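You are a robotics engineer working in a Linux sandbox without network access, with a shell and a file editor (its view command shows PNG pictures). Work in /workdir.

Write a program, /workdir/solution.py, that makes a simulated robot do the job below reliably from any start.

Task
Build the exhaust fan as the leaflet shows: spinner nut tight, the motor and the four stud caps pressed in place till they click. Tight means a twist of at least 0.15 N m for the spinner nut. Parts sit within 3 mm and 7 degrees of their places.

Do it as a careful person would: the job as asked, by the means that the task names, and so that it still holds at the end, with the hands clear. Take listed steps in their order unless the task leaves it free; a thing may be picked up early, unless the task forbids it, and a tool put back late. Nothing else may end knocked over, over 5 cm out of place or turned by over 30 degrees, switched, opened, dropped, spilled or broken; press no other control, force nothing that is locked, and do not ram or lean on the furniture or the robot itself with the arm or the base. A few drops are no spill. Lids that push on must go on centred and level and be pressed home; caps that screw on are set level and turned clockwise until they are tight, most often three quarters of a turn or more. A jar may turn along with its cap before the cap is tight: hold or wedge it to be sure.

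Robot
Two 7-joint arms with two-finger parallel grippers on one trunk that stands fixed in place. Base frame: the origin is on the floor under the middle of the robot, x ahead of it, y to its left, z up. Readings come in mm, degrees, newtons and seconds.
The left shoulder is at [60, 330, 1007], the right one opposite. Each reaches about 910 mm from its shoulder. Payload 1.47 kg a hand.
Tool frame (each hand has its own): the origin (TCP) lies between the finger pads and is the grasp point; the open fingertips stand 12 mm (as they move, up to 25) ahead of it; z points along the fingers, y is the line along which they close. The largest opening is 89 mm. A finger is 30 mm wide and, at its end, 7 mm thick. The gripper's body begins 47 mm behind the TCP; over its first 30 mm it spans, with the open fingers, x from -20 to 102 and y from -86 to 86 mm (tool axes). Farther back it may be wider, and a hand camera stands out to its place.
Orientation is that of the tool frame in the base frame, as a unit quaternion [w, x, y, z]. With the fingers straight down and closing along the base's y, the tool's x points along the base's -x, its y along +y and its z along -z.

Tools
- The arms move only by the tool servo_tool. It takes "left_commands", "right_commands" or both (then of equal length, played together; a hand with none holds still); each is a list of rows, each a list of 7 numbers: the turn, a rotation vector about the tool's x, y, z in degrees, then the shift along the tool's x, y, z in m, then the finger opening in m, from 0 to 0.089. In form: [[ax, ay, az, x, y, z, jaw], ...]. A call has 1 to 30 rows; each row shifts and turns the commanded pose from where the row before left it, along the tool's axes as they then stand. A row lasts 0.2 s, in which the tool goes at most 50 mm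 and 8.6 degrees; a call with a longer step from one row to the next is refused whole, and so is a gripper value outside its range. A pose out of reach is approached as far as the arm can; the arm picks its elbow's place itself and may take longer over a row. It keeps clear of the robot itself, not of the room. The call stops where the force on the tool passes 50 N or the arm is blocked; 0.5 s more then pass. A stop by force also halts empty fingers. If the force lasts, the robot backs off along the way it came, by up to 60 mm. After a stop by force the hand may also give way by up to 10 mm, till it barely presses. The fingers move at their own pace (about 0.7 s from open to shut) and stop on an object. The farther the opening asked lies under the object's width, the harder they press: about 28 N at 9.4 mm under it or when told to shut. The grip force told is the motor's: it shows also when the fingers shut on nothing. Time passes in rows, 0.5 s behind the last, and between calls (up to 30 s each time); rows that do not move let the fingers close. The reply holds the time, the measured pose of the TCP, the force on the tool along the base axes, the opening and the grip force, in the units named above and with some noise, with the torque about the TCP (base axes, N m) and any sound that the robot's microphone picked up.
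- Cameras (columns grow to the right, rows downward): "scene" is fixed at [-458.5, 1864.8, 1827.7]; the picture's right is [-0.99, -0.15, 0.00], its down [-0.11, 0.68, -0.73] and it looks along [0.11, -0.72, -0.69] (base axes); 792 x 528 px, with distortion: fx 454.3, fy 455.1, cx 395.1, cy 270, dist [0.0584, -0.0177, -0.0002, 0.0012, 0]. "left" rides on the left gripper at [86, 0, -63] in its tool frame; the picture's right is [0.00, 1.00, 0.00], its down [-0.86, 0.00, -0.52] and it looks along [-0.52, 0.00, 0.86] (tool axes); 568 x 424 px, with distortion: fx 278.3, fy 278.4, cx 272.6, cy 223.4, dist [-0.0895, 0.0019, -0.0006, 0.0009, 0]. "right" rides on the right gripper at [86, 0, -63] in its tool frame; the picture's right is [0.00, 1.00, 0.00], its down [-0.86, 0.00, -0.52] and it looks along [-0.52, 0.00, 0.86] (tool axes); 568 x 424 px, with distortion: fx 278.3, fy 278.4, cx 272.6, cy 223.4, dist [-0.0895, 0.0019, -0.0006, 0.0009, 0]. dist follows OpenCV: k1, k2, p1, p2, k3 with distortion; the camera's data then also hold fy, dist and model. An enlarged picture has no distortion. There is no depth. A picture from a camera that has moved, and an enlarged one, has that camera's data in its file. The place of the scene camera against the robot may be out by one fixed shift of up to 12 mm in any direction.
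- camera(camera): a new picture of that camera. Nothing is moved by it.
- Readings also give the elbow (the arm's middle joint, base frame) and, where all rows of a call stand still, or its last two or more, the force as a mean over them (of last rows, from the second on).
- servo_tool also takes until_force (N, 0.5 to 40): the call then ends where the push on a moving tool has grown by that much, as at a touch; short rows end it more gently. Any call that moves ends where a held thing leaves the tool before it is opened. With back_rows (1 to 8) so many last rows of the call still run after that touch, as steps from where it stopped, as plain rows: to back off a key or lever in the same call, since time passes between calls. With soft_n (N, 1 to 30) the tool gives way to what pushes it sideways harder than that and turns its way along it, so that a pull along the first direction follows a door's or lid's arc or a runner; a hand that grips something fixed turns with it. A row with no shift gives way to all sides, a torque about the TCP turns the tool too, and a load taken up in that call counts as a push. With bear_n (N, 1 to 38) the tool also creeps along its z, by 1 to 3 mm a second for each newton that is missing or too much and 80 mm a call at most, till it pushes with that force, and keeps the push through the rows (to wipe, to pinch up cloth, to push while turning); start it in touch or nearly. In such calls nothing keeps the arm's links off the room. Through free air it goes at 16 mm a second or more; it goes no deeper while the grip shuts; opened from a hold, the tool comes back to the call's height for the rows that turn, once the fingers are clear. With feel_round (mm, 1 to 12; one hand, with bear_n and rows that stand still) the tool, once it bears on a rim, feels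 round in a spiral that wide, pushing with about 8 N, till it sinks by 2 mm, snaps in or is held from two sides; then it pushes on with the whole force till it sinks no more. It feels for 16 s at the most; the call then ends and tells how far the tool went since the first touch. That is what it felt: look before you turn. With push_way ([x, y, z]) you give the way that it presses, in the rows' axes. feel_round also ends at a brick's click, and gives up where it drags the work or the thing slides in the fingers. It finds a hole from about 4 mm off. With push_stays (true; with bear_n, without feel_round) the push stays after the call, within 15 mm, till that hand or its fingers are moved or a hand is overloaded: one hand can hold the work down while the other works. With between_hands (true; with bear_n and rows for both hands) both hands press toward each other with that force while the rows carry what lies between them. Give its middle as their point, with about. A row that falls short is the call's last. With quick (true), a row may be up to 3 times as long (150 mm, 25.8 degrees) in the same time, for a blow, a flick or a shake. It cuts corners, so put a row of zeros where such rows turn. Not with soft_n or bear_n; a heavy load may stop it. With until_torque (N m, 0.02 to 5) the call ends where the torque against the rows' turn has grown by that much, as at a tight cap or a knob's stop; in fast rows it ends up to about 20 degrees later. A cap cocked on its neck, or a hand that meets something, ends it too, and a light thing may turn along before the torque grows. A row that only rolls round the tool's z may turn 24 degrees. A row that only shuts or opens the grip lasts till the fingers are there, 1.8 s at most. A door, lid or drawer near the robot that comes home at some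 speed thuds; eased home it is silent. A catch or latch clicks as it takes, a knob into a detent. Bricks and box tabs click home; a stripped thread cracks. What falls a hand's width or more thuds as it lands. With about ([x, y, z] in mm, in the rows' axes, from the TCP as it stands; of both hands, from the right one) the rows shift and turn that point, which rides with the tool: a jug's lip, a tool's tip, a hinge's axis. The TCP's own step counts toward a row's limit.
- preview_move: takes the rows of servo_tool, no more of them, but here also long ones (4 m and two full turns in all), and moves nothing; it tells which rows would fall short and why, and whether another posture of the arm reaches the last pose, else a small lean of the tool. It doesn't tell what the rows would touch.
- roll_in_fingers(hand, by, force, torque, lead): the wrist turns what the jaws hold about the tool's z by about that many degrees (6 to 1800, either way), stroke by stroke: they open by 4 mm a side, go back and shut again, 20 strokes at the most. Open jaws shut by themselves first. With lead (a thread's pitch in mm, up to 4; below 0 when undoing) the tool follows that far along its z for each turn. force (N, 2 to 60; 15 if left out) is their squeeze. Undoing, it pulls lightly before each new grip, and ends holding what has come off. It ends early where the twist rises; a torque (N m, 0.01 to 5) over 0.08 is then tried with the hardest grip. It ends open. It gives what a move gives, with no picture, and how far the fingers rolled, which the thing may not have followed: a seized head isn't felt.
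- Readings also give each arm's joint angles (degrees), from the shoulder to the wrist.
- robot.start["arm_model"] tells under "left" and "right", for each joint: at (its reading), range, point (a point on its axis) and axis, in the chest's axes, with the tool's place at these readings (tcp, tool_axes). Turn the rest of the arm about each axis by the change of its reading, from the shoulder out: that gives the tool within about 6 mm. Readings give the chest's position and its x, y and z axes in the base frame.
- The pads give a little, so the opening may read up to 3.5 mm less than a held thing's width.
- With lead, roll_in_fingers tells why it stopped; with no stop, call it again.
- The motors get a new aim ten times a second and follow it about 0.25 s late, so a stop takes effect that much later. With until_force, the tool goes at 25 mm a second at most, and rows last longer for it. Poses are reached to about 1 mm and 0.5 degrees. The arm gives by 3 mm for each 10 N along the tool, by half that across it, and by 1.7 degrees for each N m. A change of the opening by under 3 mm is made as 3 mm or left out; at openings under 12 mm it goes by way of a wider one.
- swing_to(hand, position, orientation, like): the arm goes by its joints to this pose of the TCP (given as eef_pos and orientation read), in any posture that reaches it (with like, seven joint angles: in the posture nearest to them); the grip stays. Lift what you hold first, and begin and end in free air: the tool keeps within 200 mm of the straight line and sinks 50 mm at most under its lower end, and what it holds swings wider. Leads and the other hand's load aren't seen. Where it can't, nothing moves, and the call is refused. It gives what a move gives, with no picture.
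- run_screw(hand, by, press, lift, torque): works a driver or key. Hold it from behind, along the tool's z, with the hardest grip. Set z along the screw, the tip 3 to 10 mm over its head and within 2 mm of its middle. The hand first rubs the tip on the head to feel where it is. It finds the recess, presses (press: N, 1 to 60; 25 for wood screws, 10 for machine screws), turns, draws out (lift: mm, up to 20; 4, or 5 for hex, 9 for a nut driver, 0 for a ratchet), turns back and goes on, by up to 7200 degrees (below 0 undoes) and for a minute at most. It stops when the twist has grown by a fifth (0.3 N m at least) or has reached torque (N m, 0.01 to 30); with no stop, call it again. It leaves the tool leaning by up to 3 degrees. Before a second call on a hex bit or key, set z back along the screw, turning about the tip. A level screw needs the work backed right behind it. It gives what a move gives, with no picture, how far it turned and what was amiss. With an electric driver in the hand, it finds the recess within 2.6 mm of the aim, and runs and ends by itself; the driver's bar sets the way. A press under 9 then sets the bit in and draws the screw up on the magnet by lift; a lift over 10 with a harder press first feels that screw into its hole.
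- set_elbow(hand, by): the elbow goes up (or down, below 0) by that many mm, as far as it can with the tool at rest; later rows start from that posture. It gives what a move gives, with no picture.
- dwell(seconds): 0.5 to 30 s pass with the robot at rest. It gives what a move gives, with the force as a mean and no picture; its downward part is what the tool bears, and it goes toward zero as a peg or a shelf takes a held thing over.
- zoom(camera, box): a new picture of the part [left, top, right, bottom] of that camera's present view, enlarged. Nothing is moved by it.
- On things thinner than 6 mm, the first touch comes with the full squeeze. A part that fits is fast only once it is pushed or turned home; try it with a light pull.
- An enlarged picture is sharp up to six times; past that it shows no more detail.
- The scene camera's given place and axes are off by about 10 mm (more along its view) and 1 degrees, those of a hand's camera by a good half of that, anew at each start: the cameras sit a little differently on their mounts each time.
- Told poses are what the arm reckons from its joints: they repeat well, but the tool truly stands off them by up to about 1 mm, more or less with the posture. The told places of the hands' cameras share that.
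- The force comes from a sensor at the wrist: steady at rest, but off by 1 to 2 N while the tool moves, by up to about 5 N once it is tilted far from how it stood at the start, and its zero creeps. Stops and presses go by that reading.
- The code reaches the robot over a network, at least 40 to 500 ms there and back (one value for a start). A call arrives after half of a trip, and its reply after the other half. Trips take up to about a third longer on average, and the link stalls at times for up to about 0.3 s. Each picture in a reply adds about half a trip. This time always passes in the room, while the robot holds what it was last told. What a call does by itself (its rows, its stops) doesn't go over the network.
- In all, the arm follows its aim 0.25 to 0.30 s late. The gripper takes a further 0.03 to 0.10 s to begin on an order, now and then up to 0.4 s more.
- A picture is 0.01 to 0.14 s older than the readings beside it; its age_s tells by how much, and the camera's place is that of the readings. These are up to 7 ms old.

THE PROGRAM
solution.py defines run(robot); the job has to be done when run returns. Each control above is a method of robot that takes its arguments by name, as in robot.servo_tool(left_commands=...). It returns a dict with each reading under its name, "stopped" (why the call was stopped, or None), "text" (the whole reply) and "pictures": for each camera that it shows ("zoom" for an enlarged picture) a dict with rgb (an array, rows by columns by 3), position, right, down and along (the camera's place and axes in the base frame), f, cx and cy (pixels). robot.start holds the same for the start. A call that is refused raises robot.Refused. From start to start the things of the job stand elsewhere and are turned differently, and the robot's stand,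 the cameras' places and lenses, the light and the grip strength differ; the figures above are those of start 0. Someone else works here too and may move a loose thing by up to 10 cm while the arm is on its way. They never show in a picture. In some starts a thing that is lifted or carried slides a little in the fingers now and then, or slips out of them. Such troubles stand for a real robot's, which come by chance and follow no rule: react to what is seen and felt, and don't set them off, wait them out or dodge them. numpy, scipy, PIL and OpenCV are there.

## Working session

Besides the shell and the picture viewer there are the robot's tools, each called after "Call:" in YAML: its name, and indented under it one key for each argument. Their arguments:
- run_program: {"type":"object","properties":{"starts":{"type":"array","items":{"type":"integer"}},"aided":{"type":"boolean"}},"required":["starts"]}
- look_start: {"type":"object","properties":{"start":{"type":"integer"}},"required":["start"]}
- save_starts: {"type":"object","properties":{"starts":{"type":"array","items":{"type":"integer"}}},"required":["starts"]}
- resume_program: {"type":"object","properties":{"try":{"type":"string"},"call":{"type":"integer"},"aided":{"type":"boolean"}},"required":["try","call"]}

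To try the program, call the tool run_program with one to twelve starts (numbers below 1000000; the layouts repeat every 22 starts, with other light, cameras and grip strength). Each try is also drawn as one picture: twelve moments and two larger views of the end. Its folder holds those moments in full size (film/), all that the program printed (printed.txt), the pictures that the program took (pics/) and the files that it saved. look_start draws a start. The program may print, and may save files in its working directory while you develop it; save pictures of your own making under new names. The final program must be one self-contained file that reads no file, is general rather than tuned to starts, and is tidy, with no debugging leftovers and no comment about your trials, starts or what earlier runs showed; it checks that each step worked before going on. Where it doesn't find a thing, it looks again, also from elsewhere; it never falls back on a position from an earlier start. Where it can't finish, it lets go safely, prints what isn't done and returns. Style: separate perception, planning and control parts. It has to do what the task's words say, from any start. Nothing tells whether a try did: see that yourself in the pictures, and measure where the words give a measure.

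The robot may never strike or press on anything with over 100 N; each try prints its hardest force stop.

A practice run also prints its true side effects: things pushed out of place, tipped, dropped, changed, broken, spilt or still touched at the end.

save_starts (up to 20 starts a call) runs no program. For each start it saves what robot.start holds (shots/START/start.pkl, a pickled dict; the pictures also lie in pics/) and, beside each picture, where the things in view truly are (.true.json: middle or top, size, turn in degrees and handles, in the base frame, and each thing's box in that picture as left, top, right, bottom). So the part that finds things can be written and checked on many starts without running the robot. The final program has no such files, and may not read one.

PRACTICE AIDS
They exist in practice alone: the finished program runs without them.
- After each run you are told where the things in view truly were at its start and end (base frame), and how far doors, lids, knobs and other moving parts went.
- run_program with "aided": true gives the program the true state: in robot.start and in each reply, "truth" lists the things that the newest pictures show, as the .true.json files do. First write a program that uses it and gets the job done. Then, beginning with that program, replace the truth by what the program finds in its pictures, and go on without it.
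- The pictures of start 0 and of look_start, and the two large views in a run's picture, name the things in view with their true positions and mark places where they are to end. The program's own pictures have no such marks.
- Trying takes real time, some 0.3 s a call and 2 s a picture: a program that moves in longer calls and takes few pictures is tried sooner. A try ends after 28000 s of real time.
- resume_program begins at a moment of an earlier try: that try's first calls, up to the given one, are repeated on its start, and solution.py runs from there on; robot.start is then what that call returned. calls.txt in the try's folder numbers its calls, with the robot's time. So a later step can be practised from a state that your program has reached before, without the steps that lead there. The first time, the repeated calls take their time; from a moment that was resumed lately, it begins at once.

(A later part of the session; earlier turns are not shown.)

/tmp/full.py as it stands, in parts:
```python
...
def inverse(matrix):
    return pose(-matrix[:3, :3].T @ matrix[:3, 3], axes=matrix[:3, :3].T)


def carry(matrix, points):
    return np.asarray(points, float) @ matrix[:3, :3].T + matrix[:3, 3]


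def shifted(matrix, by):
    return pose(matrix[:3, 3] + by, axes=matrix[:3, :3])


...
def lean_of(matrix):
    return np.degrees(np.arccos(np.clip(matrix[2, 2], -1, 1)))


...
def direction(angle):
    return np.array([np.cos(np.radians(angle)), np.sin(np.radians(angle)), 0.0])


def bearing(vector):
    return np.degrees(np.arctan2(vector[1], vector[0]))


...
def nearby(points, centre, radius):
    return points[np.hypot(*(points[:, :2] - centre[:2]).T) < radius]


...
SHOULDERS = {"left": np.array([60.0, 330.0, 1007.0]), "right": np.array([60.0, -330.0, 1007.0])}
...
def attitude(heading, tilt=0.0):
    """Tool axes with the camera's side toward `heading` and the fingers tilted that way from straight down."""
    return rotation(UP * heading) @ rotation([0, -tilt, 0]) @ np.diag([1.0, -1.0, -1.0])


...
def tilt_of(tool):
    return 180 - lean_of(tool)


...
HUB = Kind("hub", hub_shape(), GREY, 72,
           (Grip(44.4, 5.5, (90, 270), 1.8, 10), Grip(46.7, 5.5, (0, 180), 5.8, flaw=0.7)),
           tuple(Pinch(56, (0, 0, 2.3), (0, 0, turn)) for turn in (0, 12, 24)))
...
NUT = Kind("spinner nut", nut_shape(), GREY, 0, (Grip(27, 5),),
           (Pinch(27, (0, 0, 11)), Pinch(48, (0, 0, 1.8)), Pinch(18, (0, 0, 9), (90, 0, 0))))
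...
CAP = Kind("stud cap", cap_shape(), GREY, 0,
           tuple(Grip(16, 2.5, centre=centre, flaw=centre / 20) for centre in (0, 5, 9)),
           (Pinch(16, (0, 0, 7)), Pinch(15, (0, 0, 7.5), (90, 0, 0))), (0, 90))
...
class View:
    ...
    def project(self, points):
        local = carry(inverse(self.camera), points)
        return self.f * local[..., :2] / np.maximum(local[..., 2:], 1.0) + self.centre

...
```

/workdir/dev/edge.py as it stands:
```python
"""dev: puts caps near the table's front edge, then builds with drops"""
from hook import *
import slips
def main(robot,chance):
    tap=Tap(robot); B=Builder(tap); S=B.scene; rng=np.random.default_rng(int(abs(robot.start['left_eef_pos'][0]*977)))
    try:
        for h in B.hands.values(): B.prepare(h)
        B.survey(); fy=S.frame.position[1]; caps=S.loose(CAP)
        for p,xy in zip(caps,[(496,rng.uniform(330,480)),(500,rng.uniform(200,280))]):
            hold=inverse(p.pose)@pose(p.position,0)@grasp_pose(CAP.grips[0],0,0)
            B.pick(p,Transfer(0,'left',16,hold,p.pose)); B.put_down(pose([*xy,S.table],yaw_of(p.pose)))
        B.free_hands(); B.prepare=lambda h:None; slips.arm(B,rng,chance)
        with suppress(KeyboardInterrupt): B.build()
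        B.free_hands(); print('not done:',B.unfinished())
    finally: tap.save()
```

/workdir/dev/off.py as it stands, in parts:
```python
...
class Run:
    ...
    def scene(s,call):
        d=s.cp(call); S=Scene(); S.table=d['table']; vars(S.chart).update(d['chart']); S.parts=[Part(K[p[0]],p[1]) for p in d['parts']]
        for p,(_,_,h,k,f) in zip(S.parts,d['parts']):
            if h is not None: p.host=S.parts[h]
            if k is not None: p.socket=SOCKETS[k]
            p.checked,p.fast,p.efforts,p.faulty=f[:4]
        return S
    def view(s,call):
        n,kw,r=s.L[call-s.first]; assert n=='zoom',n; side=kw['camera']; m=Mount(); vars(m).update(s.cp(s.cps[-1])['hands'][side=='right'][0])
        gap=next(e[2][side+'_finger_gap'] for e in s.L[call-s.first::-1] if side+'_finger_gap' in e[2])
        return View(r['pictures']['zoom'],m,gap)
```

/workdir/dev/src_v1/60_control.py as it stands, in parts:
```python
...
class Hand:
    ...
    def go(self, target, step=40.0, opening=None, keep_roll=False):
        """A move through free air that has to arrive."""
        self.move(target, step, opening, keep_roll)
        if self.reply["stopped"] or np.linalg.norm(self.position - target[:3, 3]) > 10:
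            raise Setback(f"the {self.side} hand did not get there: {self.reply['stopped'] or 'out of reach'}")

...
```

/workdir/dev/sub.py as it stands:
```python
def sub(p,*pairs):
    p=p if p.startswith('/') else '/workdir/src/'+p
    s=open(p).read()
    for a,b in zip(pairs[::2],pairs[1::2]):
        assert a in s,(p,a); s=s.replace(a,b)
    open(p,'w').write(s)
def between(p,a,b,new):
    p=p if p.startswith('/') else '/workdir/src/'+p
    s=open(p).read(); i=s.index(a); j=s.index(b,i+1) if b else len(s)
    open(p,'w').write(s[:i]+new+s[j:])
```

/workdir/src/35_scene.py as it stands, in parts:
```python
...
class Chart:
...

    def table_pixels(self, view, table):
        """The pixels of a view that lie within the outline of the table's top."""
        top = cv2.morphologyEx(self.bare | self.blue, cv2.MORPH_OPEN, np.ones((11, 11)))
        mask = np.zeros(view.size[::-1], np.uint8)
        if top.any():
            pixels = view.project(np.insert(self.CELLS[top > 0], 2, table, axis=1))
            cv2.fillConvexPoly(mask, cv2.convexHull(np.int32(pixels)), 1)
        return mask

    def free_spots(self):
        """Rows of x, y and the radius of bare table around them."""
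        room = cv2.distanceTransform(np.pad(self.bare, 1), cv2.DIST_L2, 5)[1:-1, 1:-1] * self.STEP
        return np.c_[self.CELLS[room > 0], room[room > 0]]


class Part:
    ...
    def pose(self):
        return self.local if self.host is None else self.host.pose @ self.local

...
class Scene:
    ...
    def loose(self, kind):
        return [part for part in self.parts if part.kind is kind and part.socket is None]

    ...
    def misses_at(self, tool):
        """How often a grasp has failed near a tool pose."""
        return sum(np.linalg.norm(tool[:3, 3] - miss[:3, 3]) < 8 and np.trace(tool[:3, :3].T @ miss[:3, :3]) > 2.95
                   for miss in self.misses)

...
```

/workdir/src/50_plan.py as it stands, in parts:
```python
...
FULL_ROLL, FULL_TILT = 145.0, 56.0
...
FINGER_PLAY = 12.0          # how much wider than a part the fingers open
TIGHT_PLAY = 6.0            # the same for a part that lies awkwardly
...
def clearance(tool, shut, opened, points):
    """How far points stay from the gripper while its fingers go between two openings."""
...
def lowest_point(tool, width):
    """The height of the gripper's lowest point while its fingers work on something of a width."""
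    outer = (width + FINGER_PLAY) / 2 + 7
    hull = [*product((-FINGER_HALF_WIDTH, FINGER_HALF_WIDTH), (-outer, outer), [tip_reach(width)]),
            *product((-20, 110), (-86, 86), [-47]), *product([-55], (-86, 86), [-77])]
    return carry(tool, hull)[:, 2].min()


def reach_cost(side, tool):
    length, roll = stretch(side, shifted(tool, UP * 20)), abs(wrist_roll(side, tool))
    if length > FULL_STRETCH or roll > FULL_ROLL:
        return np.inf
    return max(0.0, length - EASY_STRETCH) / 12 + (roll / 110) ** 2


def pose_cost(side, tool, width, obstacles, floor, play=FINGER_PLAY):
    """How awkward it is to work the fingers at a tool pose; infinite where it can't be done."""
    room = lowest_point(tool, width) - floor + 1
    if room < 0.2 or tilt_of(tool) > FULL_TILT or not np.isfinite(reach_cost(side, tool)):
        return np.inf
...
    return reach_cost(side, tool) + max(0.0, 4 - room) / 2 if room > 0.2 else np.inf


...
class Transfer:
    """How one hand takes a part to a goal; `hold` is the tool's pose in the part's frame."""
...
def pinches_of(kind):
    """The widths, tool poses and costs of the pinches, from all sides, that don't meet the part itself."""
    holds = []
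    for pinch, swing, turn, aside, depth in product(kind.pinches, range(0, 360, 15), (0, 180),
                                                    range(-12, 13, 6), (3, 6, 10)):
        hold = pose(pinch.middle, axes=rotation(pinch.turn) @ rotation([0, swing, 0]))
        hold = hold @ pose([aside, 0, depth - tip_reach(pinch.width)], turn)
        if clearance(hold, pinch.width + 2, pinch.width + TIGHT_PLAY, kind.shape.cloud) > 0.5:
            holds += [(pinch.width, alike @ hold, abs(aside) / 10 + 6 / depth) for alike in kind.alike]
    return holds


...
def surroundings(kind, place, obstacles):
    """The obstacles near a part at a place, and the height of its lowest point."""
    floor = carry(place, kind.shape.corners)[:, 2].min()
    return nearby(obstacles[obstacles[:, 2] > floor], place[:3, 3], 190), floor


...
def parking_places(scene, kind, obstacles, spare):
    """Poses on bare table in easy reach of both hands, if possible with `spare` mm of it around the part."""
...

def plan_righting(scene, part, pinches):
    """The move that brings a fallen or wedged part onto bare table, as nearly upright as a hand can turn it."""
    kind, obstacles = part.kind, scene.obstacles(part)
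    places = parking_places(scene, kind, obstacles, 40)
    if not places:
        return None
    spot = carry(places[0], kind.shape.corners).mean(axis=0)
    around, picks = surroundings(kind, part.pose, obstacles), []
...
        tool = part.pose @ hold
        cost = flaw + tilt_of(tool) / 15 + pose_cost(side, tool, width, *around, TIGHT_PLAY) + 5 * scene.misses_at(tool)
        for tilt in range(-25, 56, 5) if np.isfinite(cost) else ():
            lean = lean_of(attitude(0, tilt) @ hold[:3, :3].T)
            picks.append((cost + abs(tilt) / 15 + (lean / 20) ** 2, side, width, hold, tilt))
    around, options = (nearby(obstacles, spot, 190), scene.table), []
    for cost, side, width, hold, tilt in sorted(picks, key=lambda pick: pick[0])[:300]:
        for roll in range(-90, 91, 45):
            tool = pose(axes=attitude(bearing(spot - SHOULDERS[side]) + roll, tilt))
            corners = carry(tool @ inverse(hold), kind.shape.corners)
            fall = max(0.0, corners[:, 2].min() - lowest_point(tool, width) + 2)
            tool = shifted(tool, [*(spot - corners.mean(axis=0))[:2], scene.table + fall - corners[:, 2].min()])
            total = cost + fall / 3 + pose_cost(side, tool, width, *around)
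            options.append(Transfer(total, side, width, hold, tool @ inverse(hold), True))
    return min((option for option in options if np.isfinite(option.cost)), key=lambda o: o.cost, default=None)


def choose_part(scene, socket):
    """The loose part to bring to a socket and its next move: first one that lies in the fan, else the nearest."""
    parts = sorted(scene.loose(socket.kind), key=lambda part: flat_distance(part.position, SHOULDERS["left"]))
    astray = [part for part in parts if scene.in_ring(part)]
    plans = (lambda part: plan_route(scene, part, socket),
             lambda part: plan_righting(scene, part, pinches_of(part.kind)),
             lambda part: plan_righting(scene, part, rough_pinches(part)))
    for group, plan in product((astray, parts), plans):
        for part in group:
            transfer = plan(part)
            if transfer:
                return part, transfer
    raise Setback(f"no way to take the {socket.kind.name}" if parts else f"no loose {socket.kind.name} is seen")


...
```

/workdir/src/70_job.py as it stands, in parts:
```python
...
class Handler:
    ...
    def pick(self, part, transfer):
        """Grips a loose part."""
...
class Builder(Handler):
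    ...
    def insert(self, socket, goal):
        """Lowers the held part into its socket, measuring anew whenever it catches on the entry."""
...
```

View /tmp/v.png

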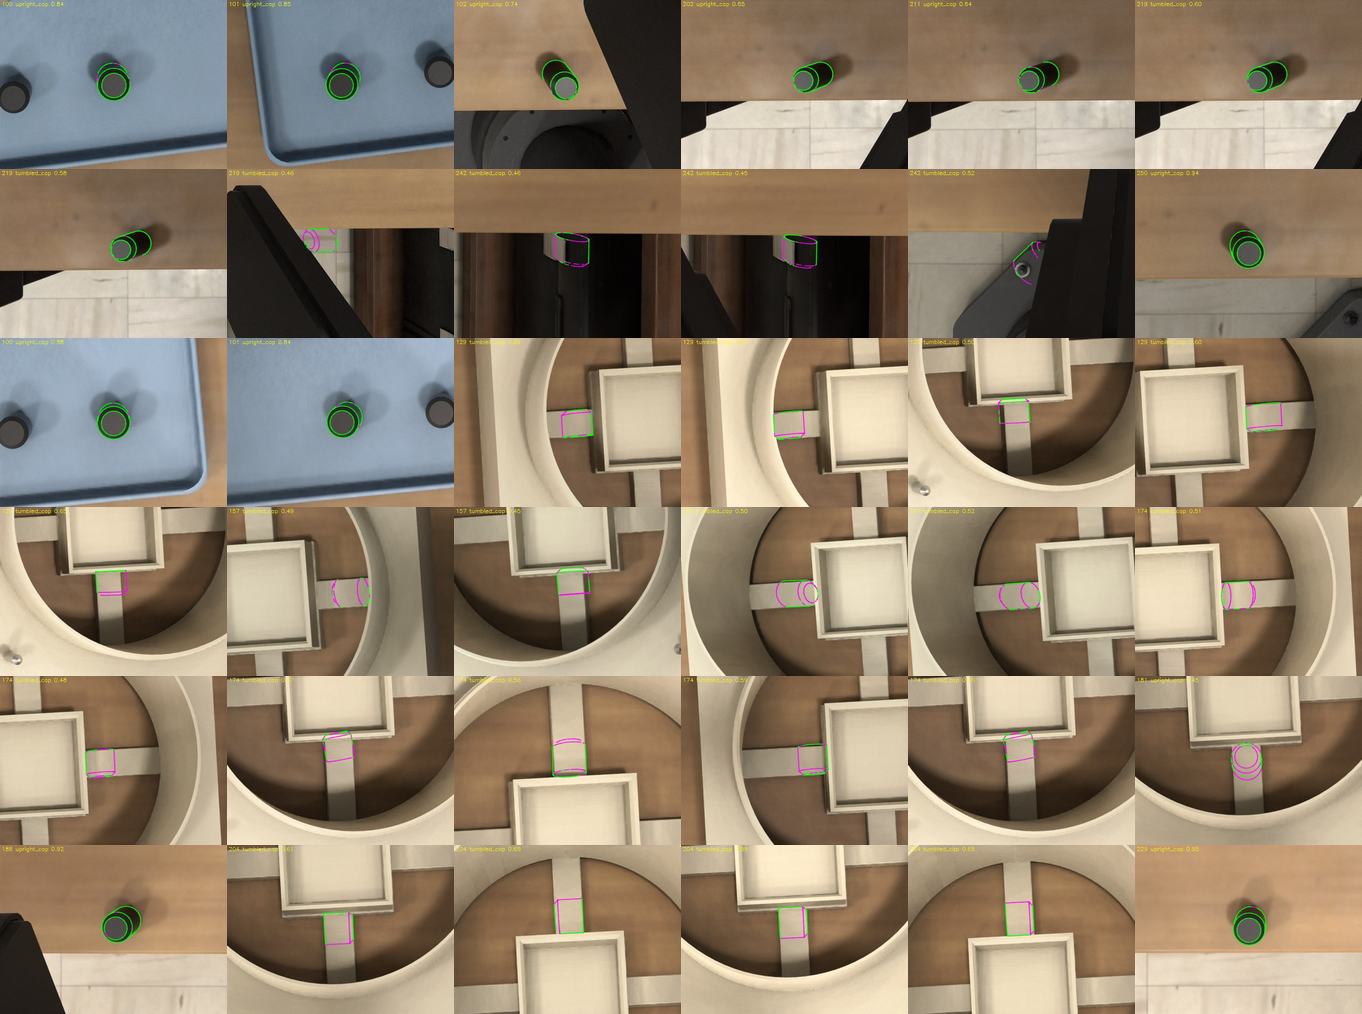

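```bash
cd /workdir/dev; python - <<'E'
from sub import *
between('35_scene.py','    def table_pixels(self, view, table):','    def free_spots','''    def top(self):
        """Points (x, y) all over the table's top."""
        return self.CELLS[cv2.morphologyEx(self.bare | self.blue, cv2.MORPH_OPEN, np.ones((11, 11))) > 0]

    def table_pixels(self, view, table):
        """The pixels of a view that lie within the outline of the table's top."""
        mask, pixels = np.zeros(view.size[::-1], np.uint8), view.project(np.insert(self.top(), 2, table, axis=1))
        return cv2.fillConvexPoly(mask, cv2.convexHull(np.int32(pixels)), 1) if len(pixels) else mask

''')
between('50_plan.py','def plan_righting(','def choose_part','''def release_tilts(scene, side, spot):
    """How the fingers may be tilted at a spot; nearly level only where the wrist is then clear of the table."""
    wrist = spot + 260 * direction(bearing(SHOULDERS[side] - spot))
    return np.arange(-25, FULL_TILT if len(nearby(scene.chart.top(), wrist, 90)) else 81, 5)


def plan_righting(scene, part, pinches):
    """The move that brings a fallen or wedged part onto bare table, as nearly upright as a hand can turn it."""
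    kind, obstacles = part.kind, scene.obstacles(part)
    places = parking_places(scene, kind, obstacles, 40)
    if not places:
        return None
    spot = carry(places[0], kind.shape.corners).mean(axis=0)
    tilts = {side: release_tilts(scene, side, spot) for side in SHOULDERS}
    around, picks = surroundings(kind, part.pose, obstacles), []
    for side, (width, hold, flaw) in product(SHOULDERS, pinches):
        tool = part.pose @ hold
        cost = pose_cost(side, tool, width, *around, TIGHT_PLAY)
        if np.isfinite(cost):
            cost += flaw + tilt_of(tool) / 15 + 5 * scene.misses_at(tool)
            for tilt in tilts[side]:
                lean = lean_of(attitude(0, tilt) @ hold[:3, :3].T)
                strain = abs(tilt) / 15 + 4 * (tilt > FULL_TILT)
                picks.append((cost + strain + (lean / 15) ** 2, side, width, hold, tilt))
    around, options = nearby(obstacles, spot, 190), []
    for cost, side, width, hold, tilt in sorted(picks, key=lambda pick: pick[0])[:300]:
        for roll in range(-90, 91, 45) if tilt < FULL_TILT else (0,):
            tool = pose(axes=attitude(bearing(spot - SHOULDERS[side]) + roll, tilt))
            corners = carry(tool @ inverse(hold), kind.shape.corners)
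            fall = max(0.0, corners[:, 2].min() - lowest_point(tool, width) + 2)
            tool = shifted(tool, [*(spot - corners.mean(axis=0))[:2], scene.table + fall - corners[:, 2].min()])
            if np.isfinite(reach_cost(side, tool)) and clearance(tool, width, width + FINGER_PLAY, around) > 3:
                options.append(Transfer(cost + fall / 3 + reach_cost(side, tool), side, width, hold,
                                        tool @ inverse(hold), True))
    return min(options, key=lambda option: option.cost, default=None)


''')
sub('50_plan.py','range(0, 360, 15), (0, 180),','range(0, 360, 10), (0, 180),','''    room = lowest_point(tool, width) - floor + 1
    if room < 0.2 or tilt_of(tool) > FULL_TILT or not np.isfinite(reach_cost(side, tool)):
        return np.inf
    room = min(room, clearance(tool, width, width + play, obstacles))
''','''    if tilt_of(tool) > FULL_TILT or not np.isfinite(reach_cost(side, tool)):
        return np.inf
    room = lowest_point(tool, width) - floor + 1
    if room > 0.2:
        room = min(room, clearance(tool, width, width + play, obstacles))
''')
sub('60_control.py','- target[:3, 3]) > 10:','- target[:3, 3]) > 20:')
E
cat > t2_.py <<'E'
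from off import *
for run,cp,k in (('035_start7',851,HUB),('035_start7',680,HUB),('033_start4',884,NUT),('034_start5',None,CAP)):
    R=Run(run); S=R.scene(cp or R.cps[2]); 
    if k is CAP: S=R.scene(R.cps[2]); 
    p=max(S.loose(k),key=lambda p:lean_of(p.pose)); t=time.time(); tr=plan_righting(S,p,pinches_of(k))
    print(run,'%.0fs'%(time.time()-t),lean_of(p.pose).round(),tr.side,tr.width,round(tr.cost,1),'pick tilt',round(tilt_of(p.pose@tr.hold)),'low',round(lowest_point(p.pose@tr.hold,tr.width)-S.table,1),'-> lean',round(lean_of(tr.goal)),'tilt',round(tilt_of(tr.goal@tr.hold)),tr.goal[:3,3],'fall',round(carry(tr.goal,k.shape.corners)[:,2].min()-S.table))
E
python t2_.py; python lint.py; bash /tmp/mk.sh
```

```text
035_start7 3s 180.0 right 56 37.4 pick tilt 40 low 2.4 -> lean 70 tilt 70 [529.13 -32.36 766.73] fall 0
035_start7 2s 175.0 left 56 44.8 pick tilt 15 low 12.3 -> lean 80 tilt 80 [524.6   64.23 774.34] fall 6
033_start4 6s 180.0 left 48 39.8 pick tilt 40 low -0.2 -> lean 70 tilt 70 [537.87  63.42 766.03] fall 3
034_start5 4s 90.0 left 16 11.4 pick tilt 10 low 1.2 -> lean 25 tilt 55 [524.1  -32.5  745.61] fall 2
undefined []
unused []
unused attrs set()
2081 /tmp/full.py
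```

```bash
cd /workdir; ls; wc -l src/*.py; cat solution.py; cat /tmp/mk.sh; ls dev; ls tries 2>/dev/null | tail -5
```

```text
dev
pics
runs
shots
solution.py
src
start0
summ.py
   22 src/00_head.py
   74 src/10_geometry.py
   31 src/15_robot.py
  106 src/20_shapes.py
  170 src/25_parts.py
  334 src/30_fit.py
  234 src/35_scene.py
  166 src/40_survey.py
  334 src/50_plan.py
  179 src/60_control.py
  431 src/70_job.py
 2081 total
import sys; sys.path.insert(0,'/workdir/dev')
from edge import main
def run(robot): main(robot,dict(motor=1,hub=1,vane=.25,guard=1))
cd /workdir; cat src/*.py > /tmp/full.py; python -m pyflakes /tmp/full.py 2>/dev/null; awk 'length>120{print FILENAME": "FNR}' src/*.py; wc -l /tmp/full.py
__pycache__
base.py
base2.py
cal0.py
caps.py
dd.py
drops.py
edge.py
evid.py
ex.py
fallback_v1.py
fitL.pkl
fitL.py
fitL2.pkl
fitL2.py
fitP.py
fitR.pkl
fitR.py
fitR2.pkl
fitR2.py
fitgeo.py
hook.py
jit.py
lg.sh
lib.py
lint.py
log.txt
mkid.py
models0.py
mont.py
off.py
ov.py
pics.py
raw.py
shid.py
slips.py
src_v1
st.py
sub.py
t1.py
t2.py
t2_.py
t2b.py
t3.py
t4.py
t5.py
t6.py
t7.py
t8.py
t9.py
t_.py
tp.py
tum.py
vis.py
```

```bash
cd /workdir; cat src/00_head.py src/10_geometry.py src/15_robot.py src/20_shapes.py src/25_parts.py
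```

```text
"""Builds the exhaust fan of the leaflet with a two-armed robot.

The right hand fetches what the left cannot reach; the left hand fits the motor, hub,
five vanes, spinner nut, guard and four caps, in that order. Every pose is measured by
fitting a model of the part to enlarged pictures of the hand cameras, which are first
calibrated on the robot's own fingers.

Units: millimetres, degrees, newtons. Poses are 4 x 4 matrices in the base frame.
"""
from collections import Counter
from contextlib import suppress
from copy import copy
from dataclasses import dataclass
from functools import cached_property, lru_cache
from itertools import product

import cv2
import numpy as np
from scipy.linalg import block_diag
from scipy.spatial import cKDTree
from scipy.spatial.transform import Rotation


# ======================================================================================
# Geometry
# ======================================================================================

UP = np.array([0.0, 0.0, 1.0])


def pose(position=(0, 0, 0), yaw=0.0, axes=None):
    matrix = np.eye(4)
    matrix[:3, :3] = rotation(UP * yaw) if axes is None else axes
    matrix[:3, 3] = position
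    return matrix


def rotation(vector):
    return Rotation.from_rotvec(vector, degrees=True).as_matrix()


def rotation_vector(matrix):
    return Rotation.from_matrix(matrix[:3, :3]).as_rotvec(degrees=True)


def inverse(matrix):
    return pose(-matrix[:3, :3].T @ matrix[:3, 3], axes=matrix[:3, :3].T)


def carry(matrix, points):
    return np.asarray(points, float) @ matrix[:3, :3].T + matrix[:3, 3]


def shifted(matrix, by):
    return pose(matrix[:3, 3] + by, axes=matrix[:3, :3])


def yaw_of(matrix):
    return np.degrees(np.arctan2(matrix[1, 0] - matrix[0, 1], matrix[0, 0] + matrix[1, 1]))


def level(matrix):
    return pose(matrix[:3, 3], yaw_of(matrix))


def settled(matrix):
    """A pose without the slight lean that comes from measuring."""
    return level(matrix) if lean_of(matrix) < 6 else matrix


def lean_of(matrix):
    return np.degrees(np.arccos(np.clip(matrix[2, 2], -1, 1)))


def wrap(angle, period=360.0):
    return (angle + period / 2) % period - period / 2


def direction(angle):
    return np.array([np.cos(np.radians(angle)), np.sin(np.radians(angle)), 0.0])


def bearing(vector):
    return np.degrees(np.arctan2(vector[1], vector[0]))


def unit(vectors):
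    return vectors / np.maximum(np.linalg.norm(vectors, axis=-1, keepdims=True), 1e-12)


def flat_distance(a, b):
    return float(np.hypot(a[0] - b[0], a[1] - b[1]))


def nearby(points, centre, radius):
    return points[np.hypot(*(points[:, :2] - centre[:2]).T) < radius]


# ======================================================================================
# The robot's build
# ======================================================================================

SHOULDERS = {"left": np.array([60.0, 330.0, 1007.0]), "right": np.array([60.0, -330.0, 1007.0])}
ELBOW_UP = [0, 15, 0, 105, 0, 40, 0]
FULL_OPENING = 89.0
FINGER_HALF_WIDTH = 15.8
CAMERA_PITCH = 31.12
CAMERA_IN_TOOL = pose([86, 0, -63], axes=rotation([0, -CAMERA_PITCH, 0]) @ rotation([0, 0, 90]))


def tip_reach(opening):
    """How far the fingertips stand ahead of the TCP; they swing on 55 mm links."""
    return np.sqrt(55 ** 2 - (opening / 2 - 9) ** 2) - 30


def attitude(heading, tilt=0.0):
    """Tool axes with the camera's side toward `heading` and the fingers tilted that way from straight down."""
    return rotation(UP * heading) @ rotation([0, -tilt, 0]) @ np.diag([1.0, -1.0, -1.0])


def heading_of(tool):
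    return bearing(tool[:3, 1]) + 90


def tilt_of(tool):
    return 180 - lean_of(tool)


# ======================================================================================
# Perception: shapes
# ======================================================================================

class Loft:
    """A surface through rings of points, each counter-clockwise; it rises outside and sinks inside."""

    def __init__(self, rings, bottom=True, top=True):
        rings = np.asarray(rings, float)
        after = np.roll(rings, -1, axis=1)
        a, b, c, d = rings[:-1], after[:-1], after[1:], rings[1:]
        facing = unit(np.cross(c - a, d - b))
        triangles = [np.stack(t, axis=2).reshape(-1, 3, 3) for t in ((a, b, c), (a, c, d))]
        ends = []
        for ring, following, closed, sign, band in ((rings[0], after[0], bottom, -1, facing[0]),
                                                    (rings[-1], after[-1], top, 1, facing[-1])):
            middle = np.broadcast_to(ring.mean(axis=0), ring.shape)
            normal = sign * unit(np.cross(ring - middle, following - middle).sum(axis=0))
            ends.append(np.broadcast_to(normal, ring.shape) if closed else band)
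            if closed:
                triangles.append(np.stack([middle, ring, following], axis=1))
        bands = np.concatenate([ends[0][None], facing, ends[1][None]])
        self.triangles = np.concatenate(triangles)
        self.edges = np.concatenate([
            np.stack([rings, after, bands[:-1], bands[1:]], axis=2).reshape(-1, 4, 3),
            np.stack([a, d, np.roll(facing, 1, axis=1), facing], axis=2).reshape(-1, 4, 3)])

    def placed(self, matrix):
        self.triangles = carry(matrix, self.triangles)
        self.edges = np.concatenate([carry(matrix, self.edges[:, :2]),
                                     self.edges[:, 2:] @ matrix[:3, :3].T], axis=1)
        return self


class Shape:
    """Triangles that hide things, and points along the edges that can show in a picture.

    `blanks` are rough surfaces that hide and take up room but whose edges are not looked for.
    """

    def __init__(self, lofts, spacing=1.0, blanks=(), dark=False):
        self.dark = dark
        self.triangles = np.concatenate([loft.triangles for loft in (*lofts, *blanks)])
        self.edges = np.concatenate([loft.edges for loft in lofts])
        start, end, first, second = self.edges.transpose(1, 0, 2)
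        length = np.linalg.norm(end - start, axis=1)
        counts = np.diff(np.floor(np.r_[0, np.cumsum(length)] / spacing + 0.5)).astype(int)
        self.edge = np.repeat(np.arange(len(counts)), counts)
        self.share = np.concatenate([(np.arange(n) + 0.5) / n for n in counts if n])
        self.points = (start[self.edge] + (end - start)[self.edge] * self.share[:, None])
        self.tangents = unit(end - start)[self.edge]
        self.faces = first[self.edge], second[self.edge]
        self.sharp = (first * second).sum(axis=1)[self.edge] < np.cos(np.radians(33))
        self.corners = np.unique(self.triangles.reshape(-1, 3).round(1), axis=0)
        self.cloud = self.surface_cloud()

    def surface_cloud(self, spacing=2.5):
        clouds = [self.corners]
        for triangle in self.triangles:
            count = int(np.linalg.norm(triangle - np.roll(triangle, 1, axis=0), axis=1).max() / spacing) + 1
            i, j = np.triu_indices(count + 1)
            clouds.append(np.c_[i, j - i, count - j] / count @ triangle)
        cloud = np.vstack(clouds)
        cloud = cloud[np.argsort(-cloud[:, 2], kind="stable")]
        return cloud[np.unique(np.round(cloud / spacing), axis=0, return_index=True)[1]]

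    def shown(self, eye):
        """Indices of the edge points that lie on an outline or a crease as seen from `eye`."""
        first, second = (((eye - self.points) * normal).sum(axis=1) > 0 for normal in self.faces)
        return np.flatnonzero((first != second) | (self.sharp & first))

    def hides(self, eye, points):
        """Whether the shape stands between `eye` and each of the points."""
        a, b, c = (self.triangles - eye).transpose(1, 0, 2).astype(np.float32)
        sight = (points - eye).astype(np.float32)
        sides = [sight @ np.cross(p, q).T for p, q in ((a, b), (b, c), (c, a))]
        volume = (a * np.cross(b, c)).sum(axis=1)
        sides = [side * np.sign(volume) for side in sides]
        short = 1 - 0.4 / np.linalg.norm(sight, axis=1, keepdims=True)
        inside = (sides[0] > 0) & (sides[1] > 0) & (sides[2] > 0)
        return (inside & (np.abs(volume) < sum(sides) * short)).any(axis=1)


def circle(radius, z, sides=36, turn=0.0):
    angles = np.radians(turn + np.arange(sides) * 360 / sides)
    return np.c_[radius * np.cos(angles), radius * np.sin(angles), np.full(sides, z)]


def oblong(half_x, half_y, z, corner=0.0):
    signs = ((1, 1), (-1, 1), (-1, -1), (1, -1))
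    if not corner:
        return np.array([[sx * half_x, sy * half_y, z] for sx, sy in signs])
    return np.array([[sx * (half_x - corner), sy * (half_y - corner), z] + corner * direction(90 * i + step)
                     for i, (sx, sy) in enumerate(signs) for step in (0, 22.5, 45, 67.5, 90)])


def turned(profile, sides=36, turn=0.0, **ends):
    """A body of revolution from (radius, height) pairs."""
    return Loft([circle(radius, z, sides, turn) for radius, z in profile], **ends)


def boxed(profile, corner=0.0, **ends):
    """A square-cut body from (half length, half width, height) triples."""
    return Loft([oblong(x, y, z, corner) for x, y, z in profile], **ends)



def finger_shape():
    """One finger, with its origin in the middle of the gripping face's tip."""
    upright = pose(axes=rotation([-90, 0, 0]))

    def slab(half_width, corner, tip, length, inner, outer):
        faces = [(half_width, length / 2, inner), (half_width, length / 2, outer)]
        return boxed(faces, corner).placed(pose([0, 0, tip - length / 2]) @ upright)

    return Shape([slab(14.6, 2.9, -1.05, 37.3, 0, 2), slab(15.8, 3.2, -0.2, 39.4, 2, 6.9),
                  slab(7.8, 5.0, -8.35, 45, 6.9, 13.85)], 0.7, dark=True,
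                 blanks=[slab(15, 0, -39, 60, 3, 26), slab(12, 0, -50, 50, 26, 45)])


RING_RADIUS = 78.7


def frame_shape():
    open_ends = dict(bottom=False, top=False)
    lofts = [boxed([(96, 96, 1), (98, 98, 1), (98, 98, 26), (81, 81, 26)], 10, **open_ends),
             turned([(79.5, 43.75), (77.2, 43.75), (77.2, 0.5)], 48, **open_ends),
             boxed([(29.95, 29.95, 4), (29.95, 29.95, 12), (27.8, 27.8, 12), (26.3, 26.3, 10.3), (26.3, 26.3, 4)],
                   bottom=False)]
    for turn in (0, 90, 180, 270):
        lofts.append(turned([(3, 26), (3, 36.6), (0.8, 39)], 16).placed(pose(yaw=turn) @ pose([77, 77, 0])))
        lofts.append(boxed([(24, 7.95, 0.5), (24, 7.95, 3.55)]).placed(pose(yaw=turn) @ pose([54, 0, 0])))
    return Shape(lofts, 1.5, blanks=[turned([(80.2, 26), (80.2, 43.6), (79.5, 43.6)], 24, **open_ends)])


def motor_shape():
    return Shape([boxed([(26, 26, 0), (26, 26, 18.5), (24.5, 24.5, 20)]),
                  turned([(22, 20), (22, 22.5), (20.5, 24)]), turned([(6, 24), (6, 25)], 16),
                  turned([(2.95, 25), (2.95, 55), (2, 56)], 16)], 0.8)


def hub_shape():
    tabs = [boxed([(4, 1.72, 4), (4, 1.72, 15.15), (2.93, 0.63, 16.3)]).placed(pose(yaw=turn) @ pose([20, 0, 0]))
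            for turn in range(0, 360, 72)]
    return Shape([turned([(28, 0.6), (28, 4)], 48),
                  turned([(8, 4), (8, 22), (3.25, 22), (3.25, 4)], 24, top=False), *tabs], 0.6)


def vane_shape():
    high = np.array([(7, 5, 13.8), (13.75, 7.9, 15.45), (25.65, 17.85, 17.85), (39.9, 25, 18),
                     (48.15, 23, 17.25), (52.15, 15.05, 14.7), (54, 7.1, 12.2)])
    low = high * [1, -1, -1] + UP * 19.8
    return Shape([boxed([(4.17, 1.89, 0), (7.5, 5.3, 0), (7.5, 5.3, 18), (4.17, 1.89, 18), (4.17, 1.89, 0)],
                        bottom=False, top=False),
                  Loft([[a, b, b - UP * 1.75, a - UP * 1.75] for a, b in zip(high, low)], bottom=False)], 0.6)


def nut_shape():
    return Shape([turned([(24, 0.1), (24, 3.55)], 48), turned([(13.65, 3.55), (13.65, 15.9), (11.6, 18)])],
                 0.7, dark=True)


def knob_lofts():
    return [turned([(19, 47), (19, 49)]), turned([(14, 49), (14, 61.8), (12, 64)])]


def guard_shape():
    lofts = knob_lofts()
    for turn in (45, 135, 225, 315):
        lofts.append(boxed([(17.15, 8.4, 0), (17.15, 8.4, 0.8)], 4.7).placed(pose(yaw=turn) @ pose([100.9, 0, 0])))
        lofts.append(turned([(3.62, 0.82), (3.6, 0.82), (3.6, 0.81)], 20, bottom=False, top=False)
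                     .placed(pose(yaw=turn) @ pose([108.9, 0, 0])))
    return Shape(lofts, 0.8, blanks=[turned([(86, 0), (86, 24), (81.5, 46.5), (19, 46.5)], 24, bottom=False)])


def cap_shape():
    return Shape([turned([(8, 0), (8, 13), (6, 15)])], 0.4, dark=True)


@dataclass(frozen=True)
class Grip:
    """A way to hold a part, in the part's frame."""

    width: float
    floor: float                # the height of the fingers' lowest point
    turns: tuple = (0,)         # headings of the tool
    centre: float = 0.0         # where the fingertips stand along the part's x
    steepest: int = 40          # the most that the fingers may be tilted
    flaw: float = 0.0           # how much less sure it is than the part's best grip


@dataclass(frozen=True)
class Pinch:
    """Two opposite faces by which a part can be taken from any side, in the part's frame."""

    width: float
    middle: tuple
    turn: tuple = (0, 0, 0)     # the rotation vector that takes y to the line between the faces


@dataclass(frozen=True, eq=False)
class Kind:
    name: str
    shape: Shape
    colour: tuple
    symmetry: int               # the turn after which it looks the same; 0 if it is round
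    grips: tuple = ()
    pinches: tuple = ()
    leans: tuple = tuple(range(0, 181, 15))     # how it may come to lie after a fall
    rest: tuple = (np.eye(4),)  # how it settles on bare table, from upright

    @property
    def height(self):
        return self.shape.corners[:, 2].max()

    @property
    def alike(self):
        """Turns about its axis that change nothing."""
        return [pose(yaw=turn) for turn in range(0, 360, self.symmetry or 15)]


# Colours are ranges of warmth against the table's.
BLUE, GREY, CREAM, WOOD, ORANGE = (-1.3, -0.67), (-0.67, -0.36), (-0.4, -0.15), (-0.17, 0.2), (0.25, 3.0)

FINGER = finger_shape()
KNOB = Shape(knob_lofts())
FRAME = Kind("frame", frame_shape(), CREAM, 90)
MOTOR = Kind("motor", motor_shape(), GREY, 90, (Grip(52, 3), Grip(52, 8, flaw=0.5)),
             (Pinch(52, (0, 0, 10)), Pinch(6, (0, 0, 38)), Pinch(6, (0, 0, 38), (0, 0, 45))))
HUB = Kind("hub", hub_shape(), GREY, 72,
           (Grip(44.4, 5.5, (90, 270), 1.8, 10), Grip(46.7, 5.5, (0, 180), 5.8, flaw=0.7)),
           tuple(Pinch(56, (0, 0, 2.3), (0, 0, turn)) for turn in (0, 12, 24)))
VANE = Kind("vane", vane_shape(), ORANGE, 360,
            tuple(Grip(10.6, floor, (0, 180), centre, flaw=floor / 8 - (centre + 9.5) / 3)
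                  for floor in (3, 11) for centre in (-9.5, -13, -16.5)),
            (Pinch(10.6, (0, 0, 9)), Pinch(18, (0, 0, 9), (90, 0, 0)), Pinch(61.5, (23.3, 0, 9), (0, 0, 90)),
             Pinch(4.6, (47, 0, 9), (108, 0, 0))),
            tuple(range(0, 91, 15)),
            (pose([7.5, 5.3, 0], axes=rotation([-17.7, 11.5, 0])) @ pose([-7.5, -5.3, 0]),))
NUT = Kind("spinner nut", nut_shape(), GREY, 0, (Grip(27, 5),),
           (Pinch(27, (0, 0, 11)), Pinch(48, (0, 0, 1.8)), Pinch(18, (0, 0, 9), (90, 0, 0))))
GUARD = Kind("guard", guard_shape(), ORANGE, 90, (Grip(28, 50.5, (-30, -15, 0, 15, 30), steepest=30),),
             leans=(0, 8, 16, 24, 32))
CAP = Kind("stud cap", cap_shape(), GREY, 0,
           tuple(Grip(16, 2.5, centre=centre, flaw=centre / 20) for centre in (0, 5, 9)),
           (Pinch(16, (0, 0, 7)), Pinch(15, (0, 0, 7.5), (90, 0, 0))), (0, 90))


@dataclass(frozen=True, eq=False)
class Socket:
    """Where a part goes on its host; heights count from the part's final place."""

    name: str
    kind: Kind
    host: Kind
    place: np.ndarray
    entry: float                # where the part first meets its host
    caught: float               # under which it can no longer miss its way
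    release: float              # where the fingers let go
    steepest: int               # the most that the fingers may be tilted there
    thumb: Grip = None          # where the fingertips press the part home
    fastening: str = None       # "click" or "screw"


SOCKETS = [
    Socket("motor", MOTOR, FRAME, pose(UP * 4), 8, 5, 1.2, 10, Grip(16, 24, steepest=10), "click"),
    Socket("hub", HUB, MOTOR, pose(UP * 25), 31, 24, 0, 10, Grip(9, 22, steepest=0)),
    *(Socket(f"vane {k + 1}", VANE, HUB, pose(yaw=72 * k) @ pose([20, 0, 4]), 12.3, 8.8, 7.4, 0,
             Grip(0, 18, (0, 180), 4, 0)) for k in range(5)),
    Socket("spinner nut", NUT, HUB, pose(UP * 21), 10, 8, 3, 0, fastening="screw"),
    Socket("guard", GUARD, FRAME, pose(UP * 26), 18, 8, 0, 30, Grip(0, 64, steepest=20)),
    *(Socket(f"stud cap {k + 1}", CAP, FRAME, pose(yaw=90 * k) @ pose([77, 77, 27.5]), 11.5, 10, 7, 40,
             Grip(0, 15, steepest=35), "click") for k in range(4)),
]
```

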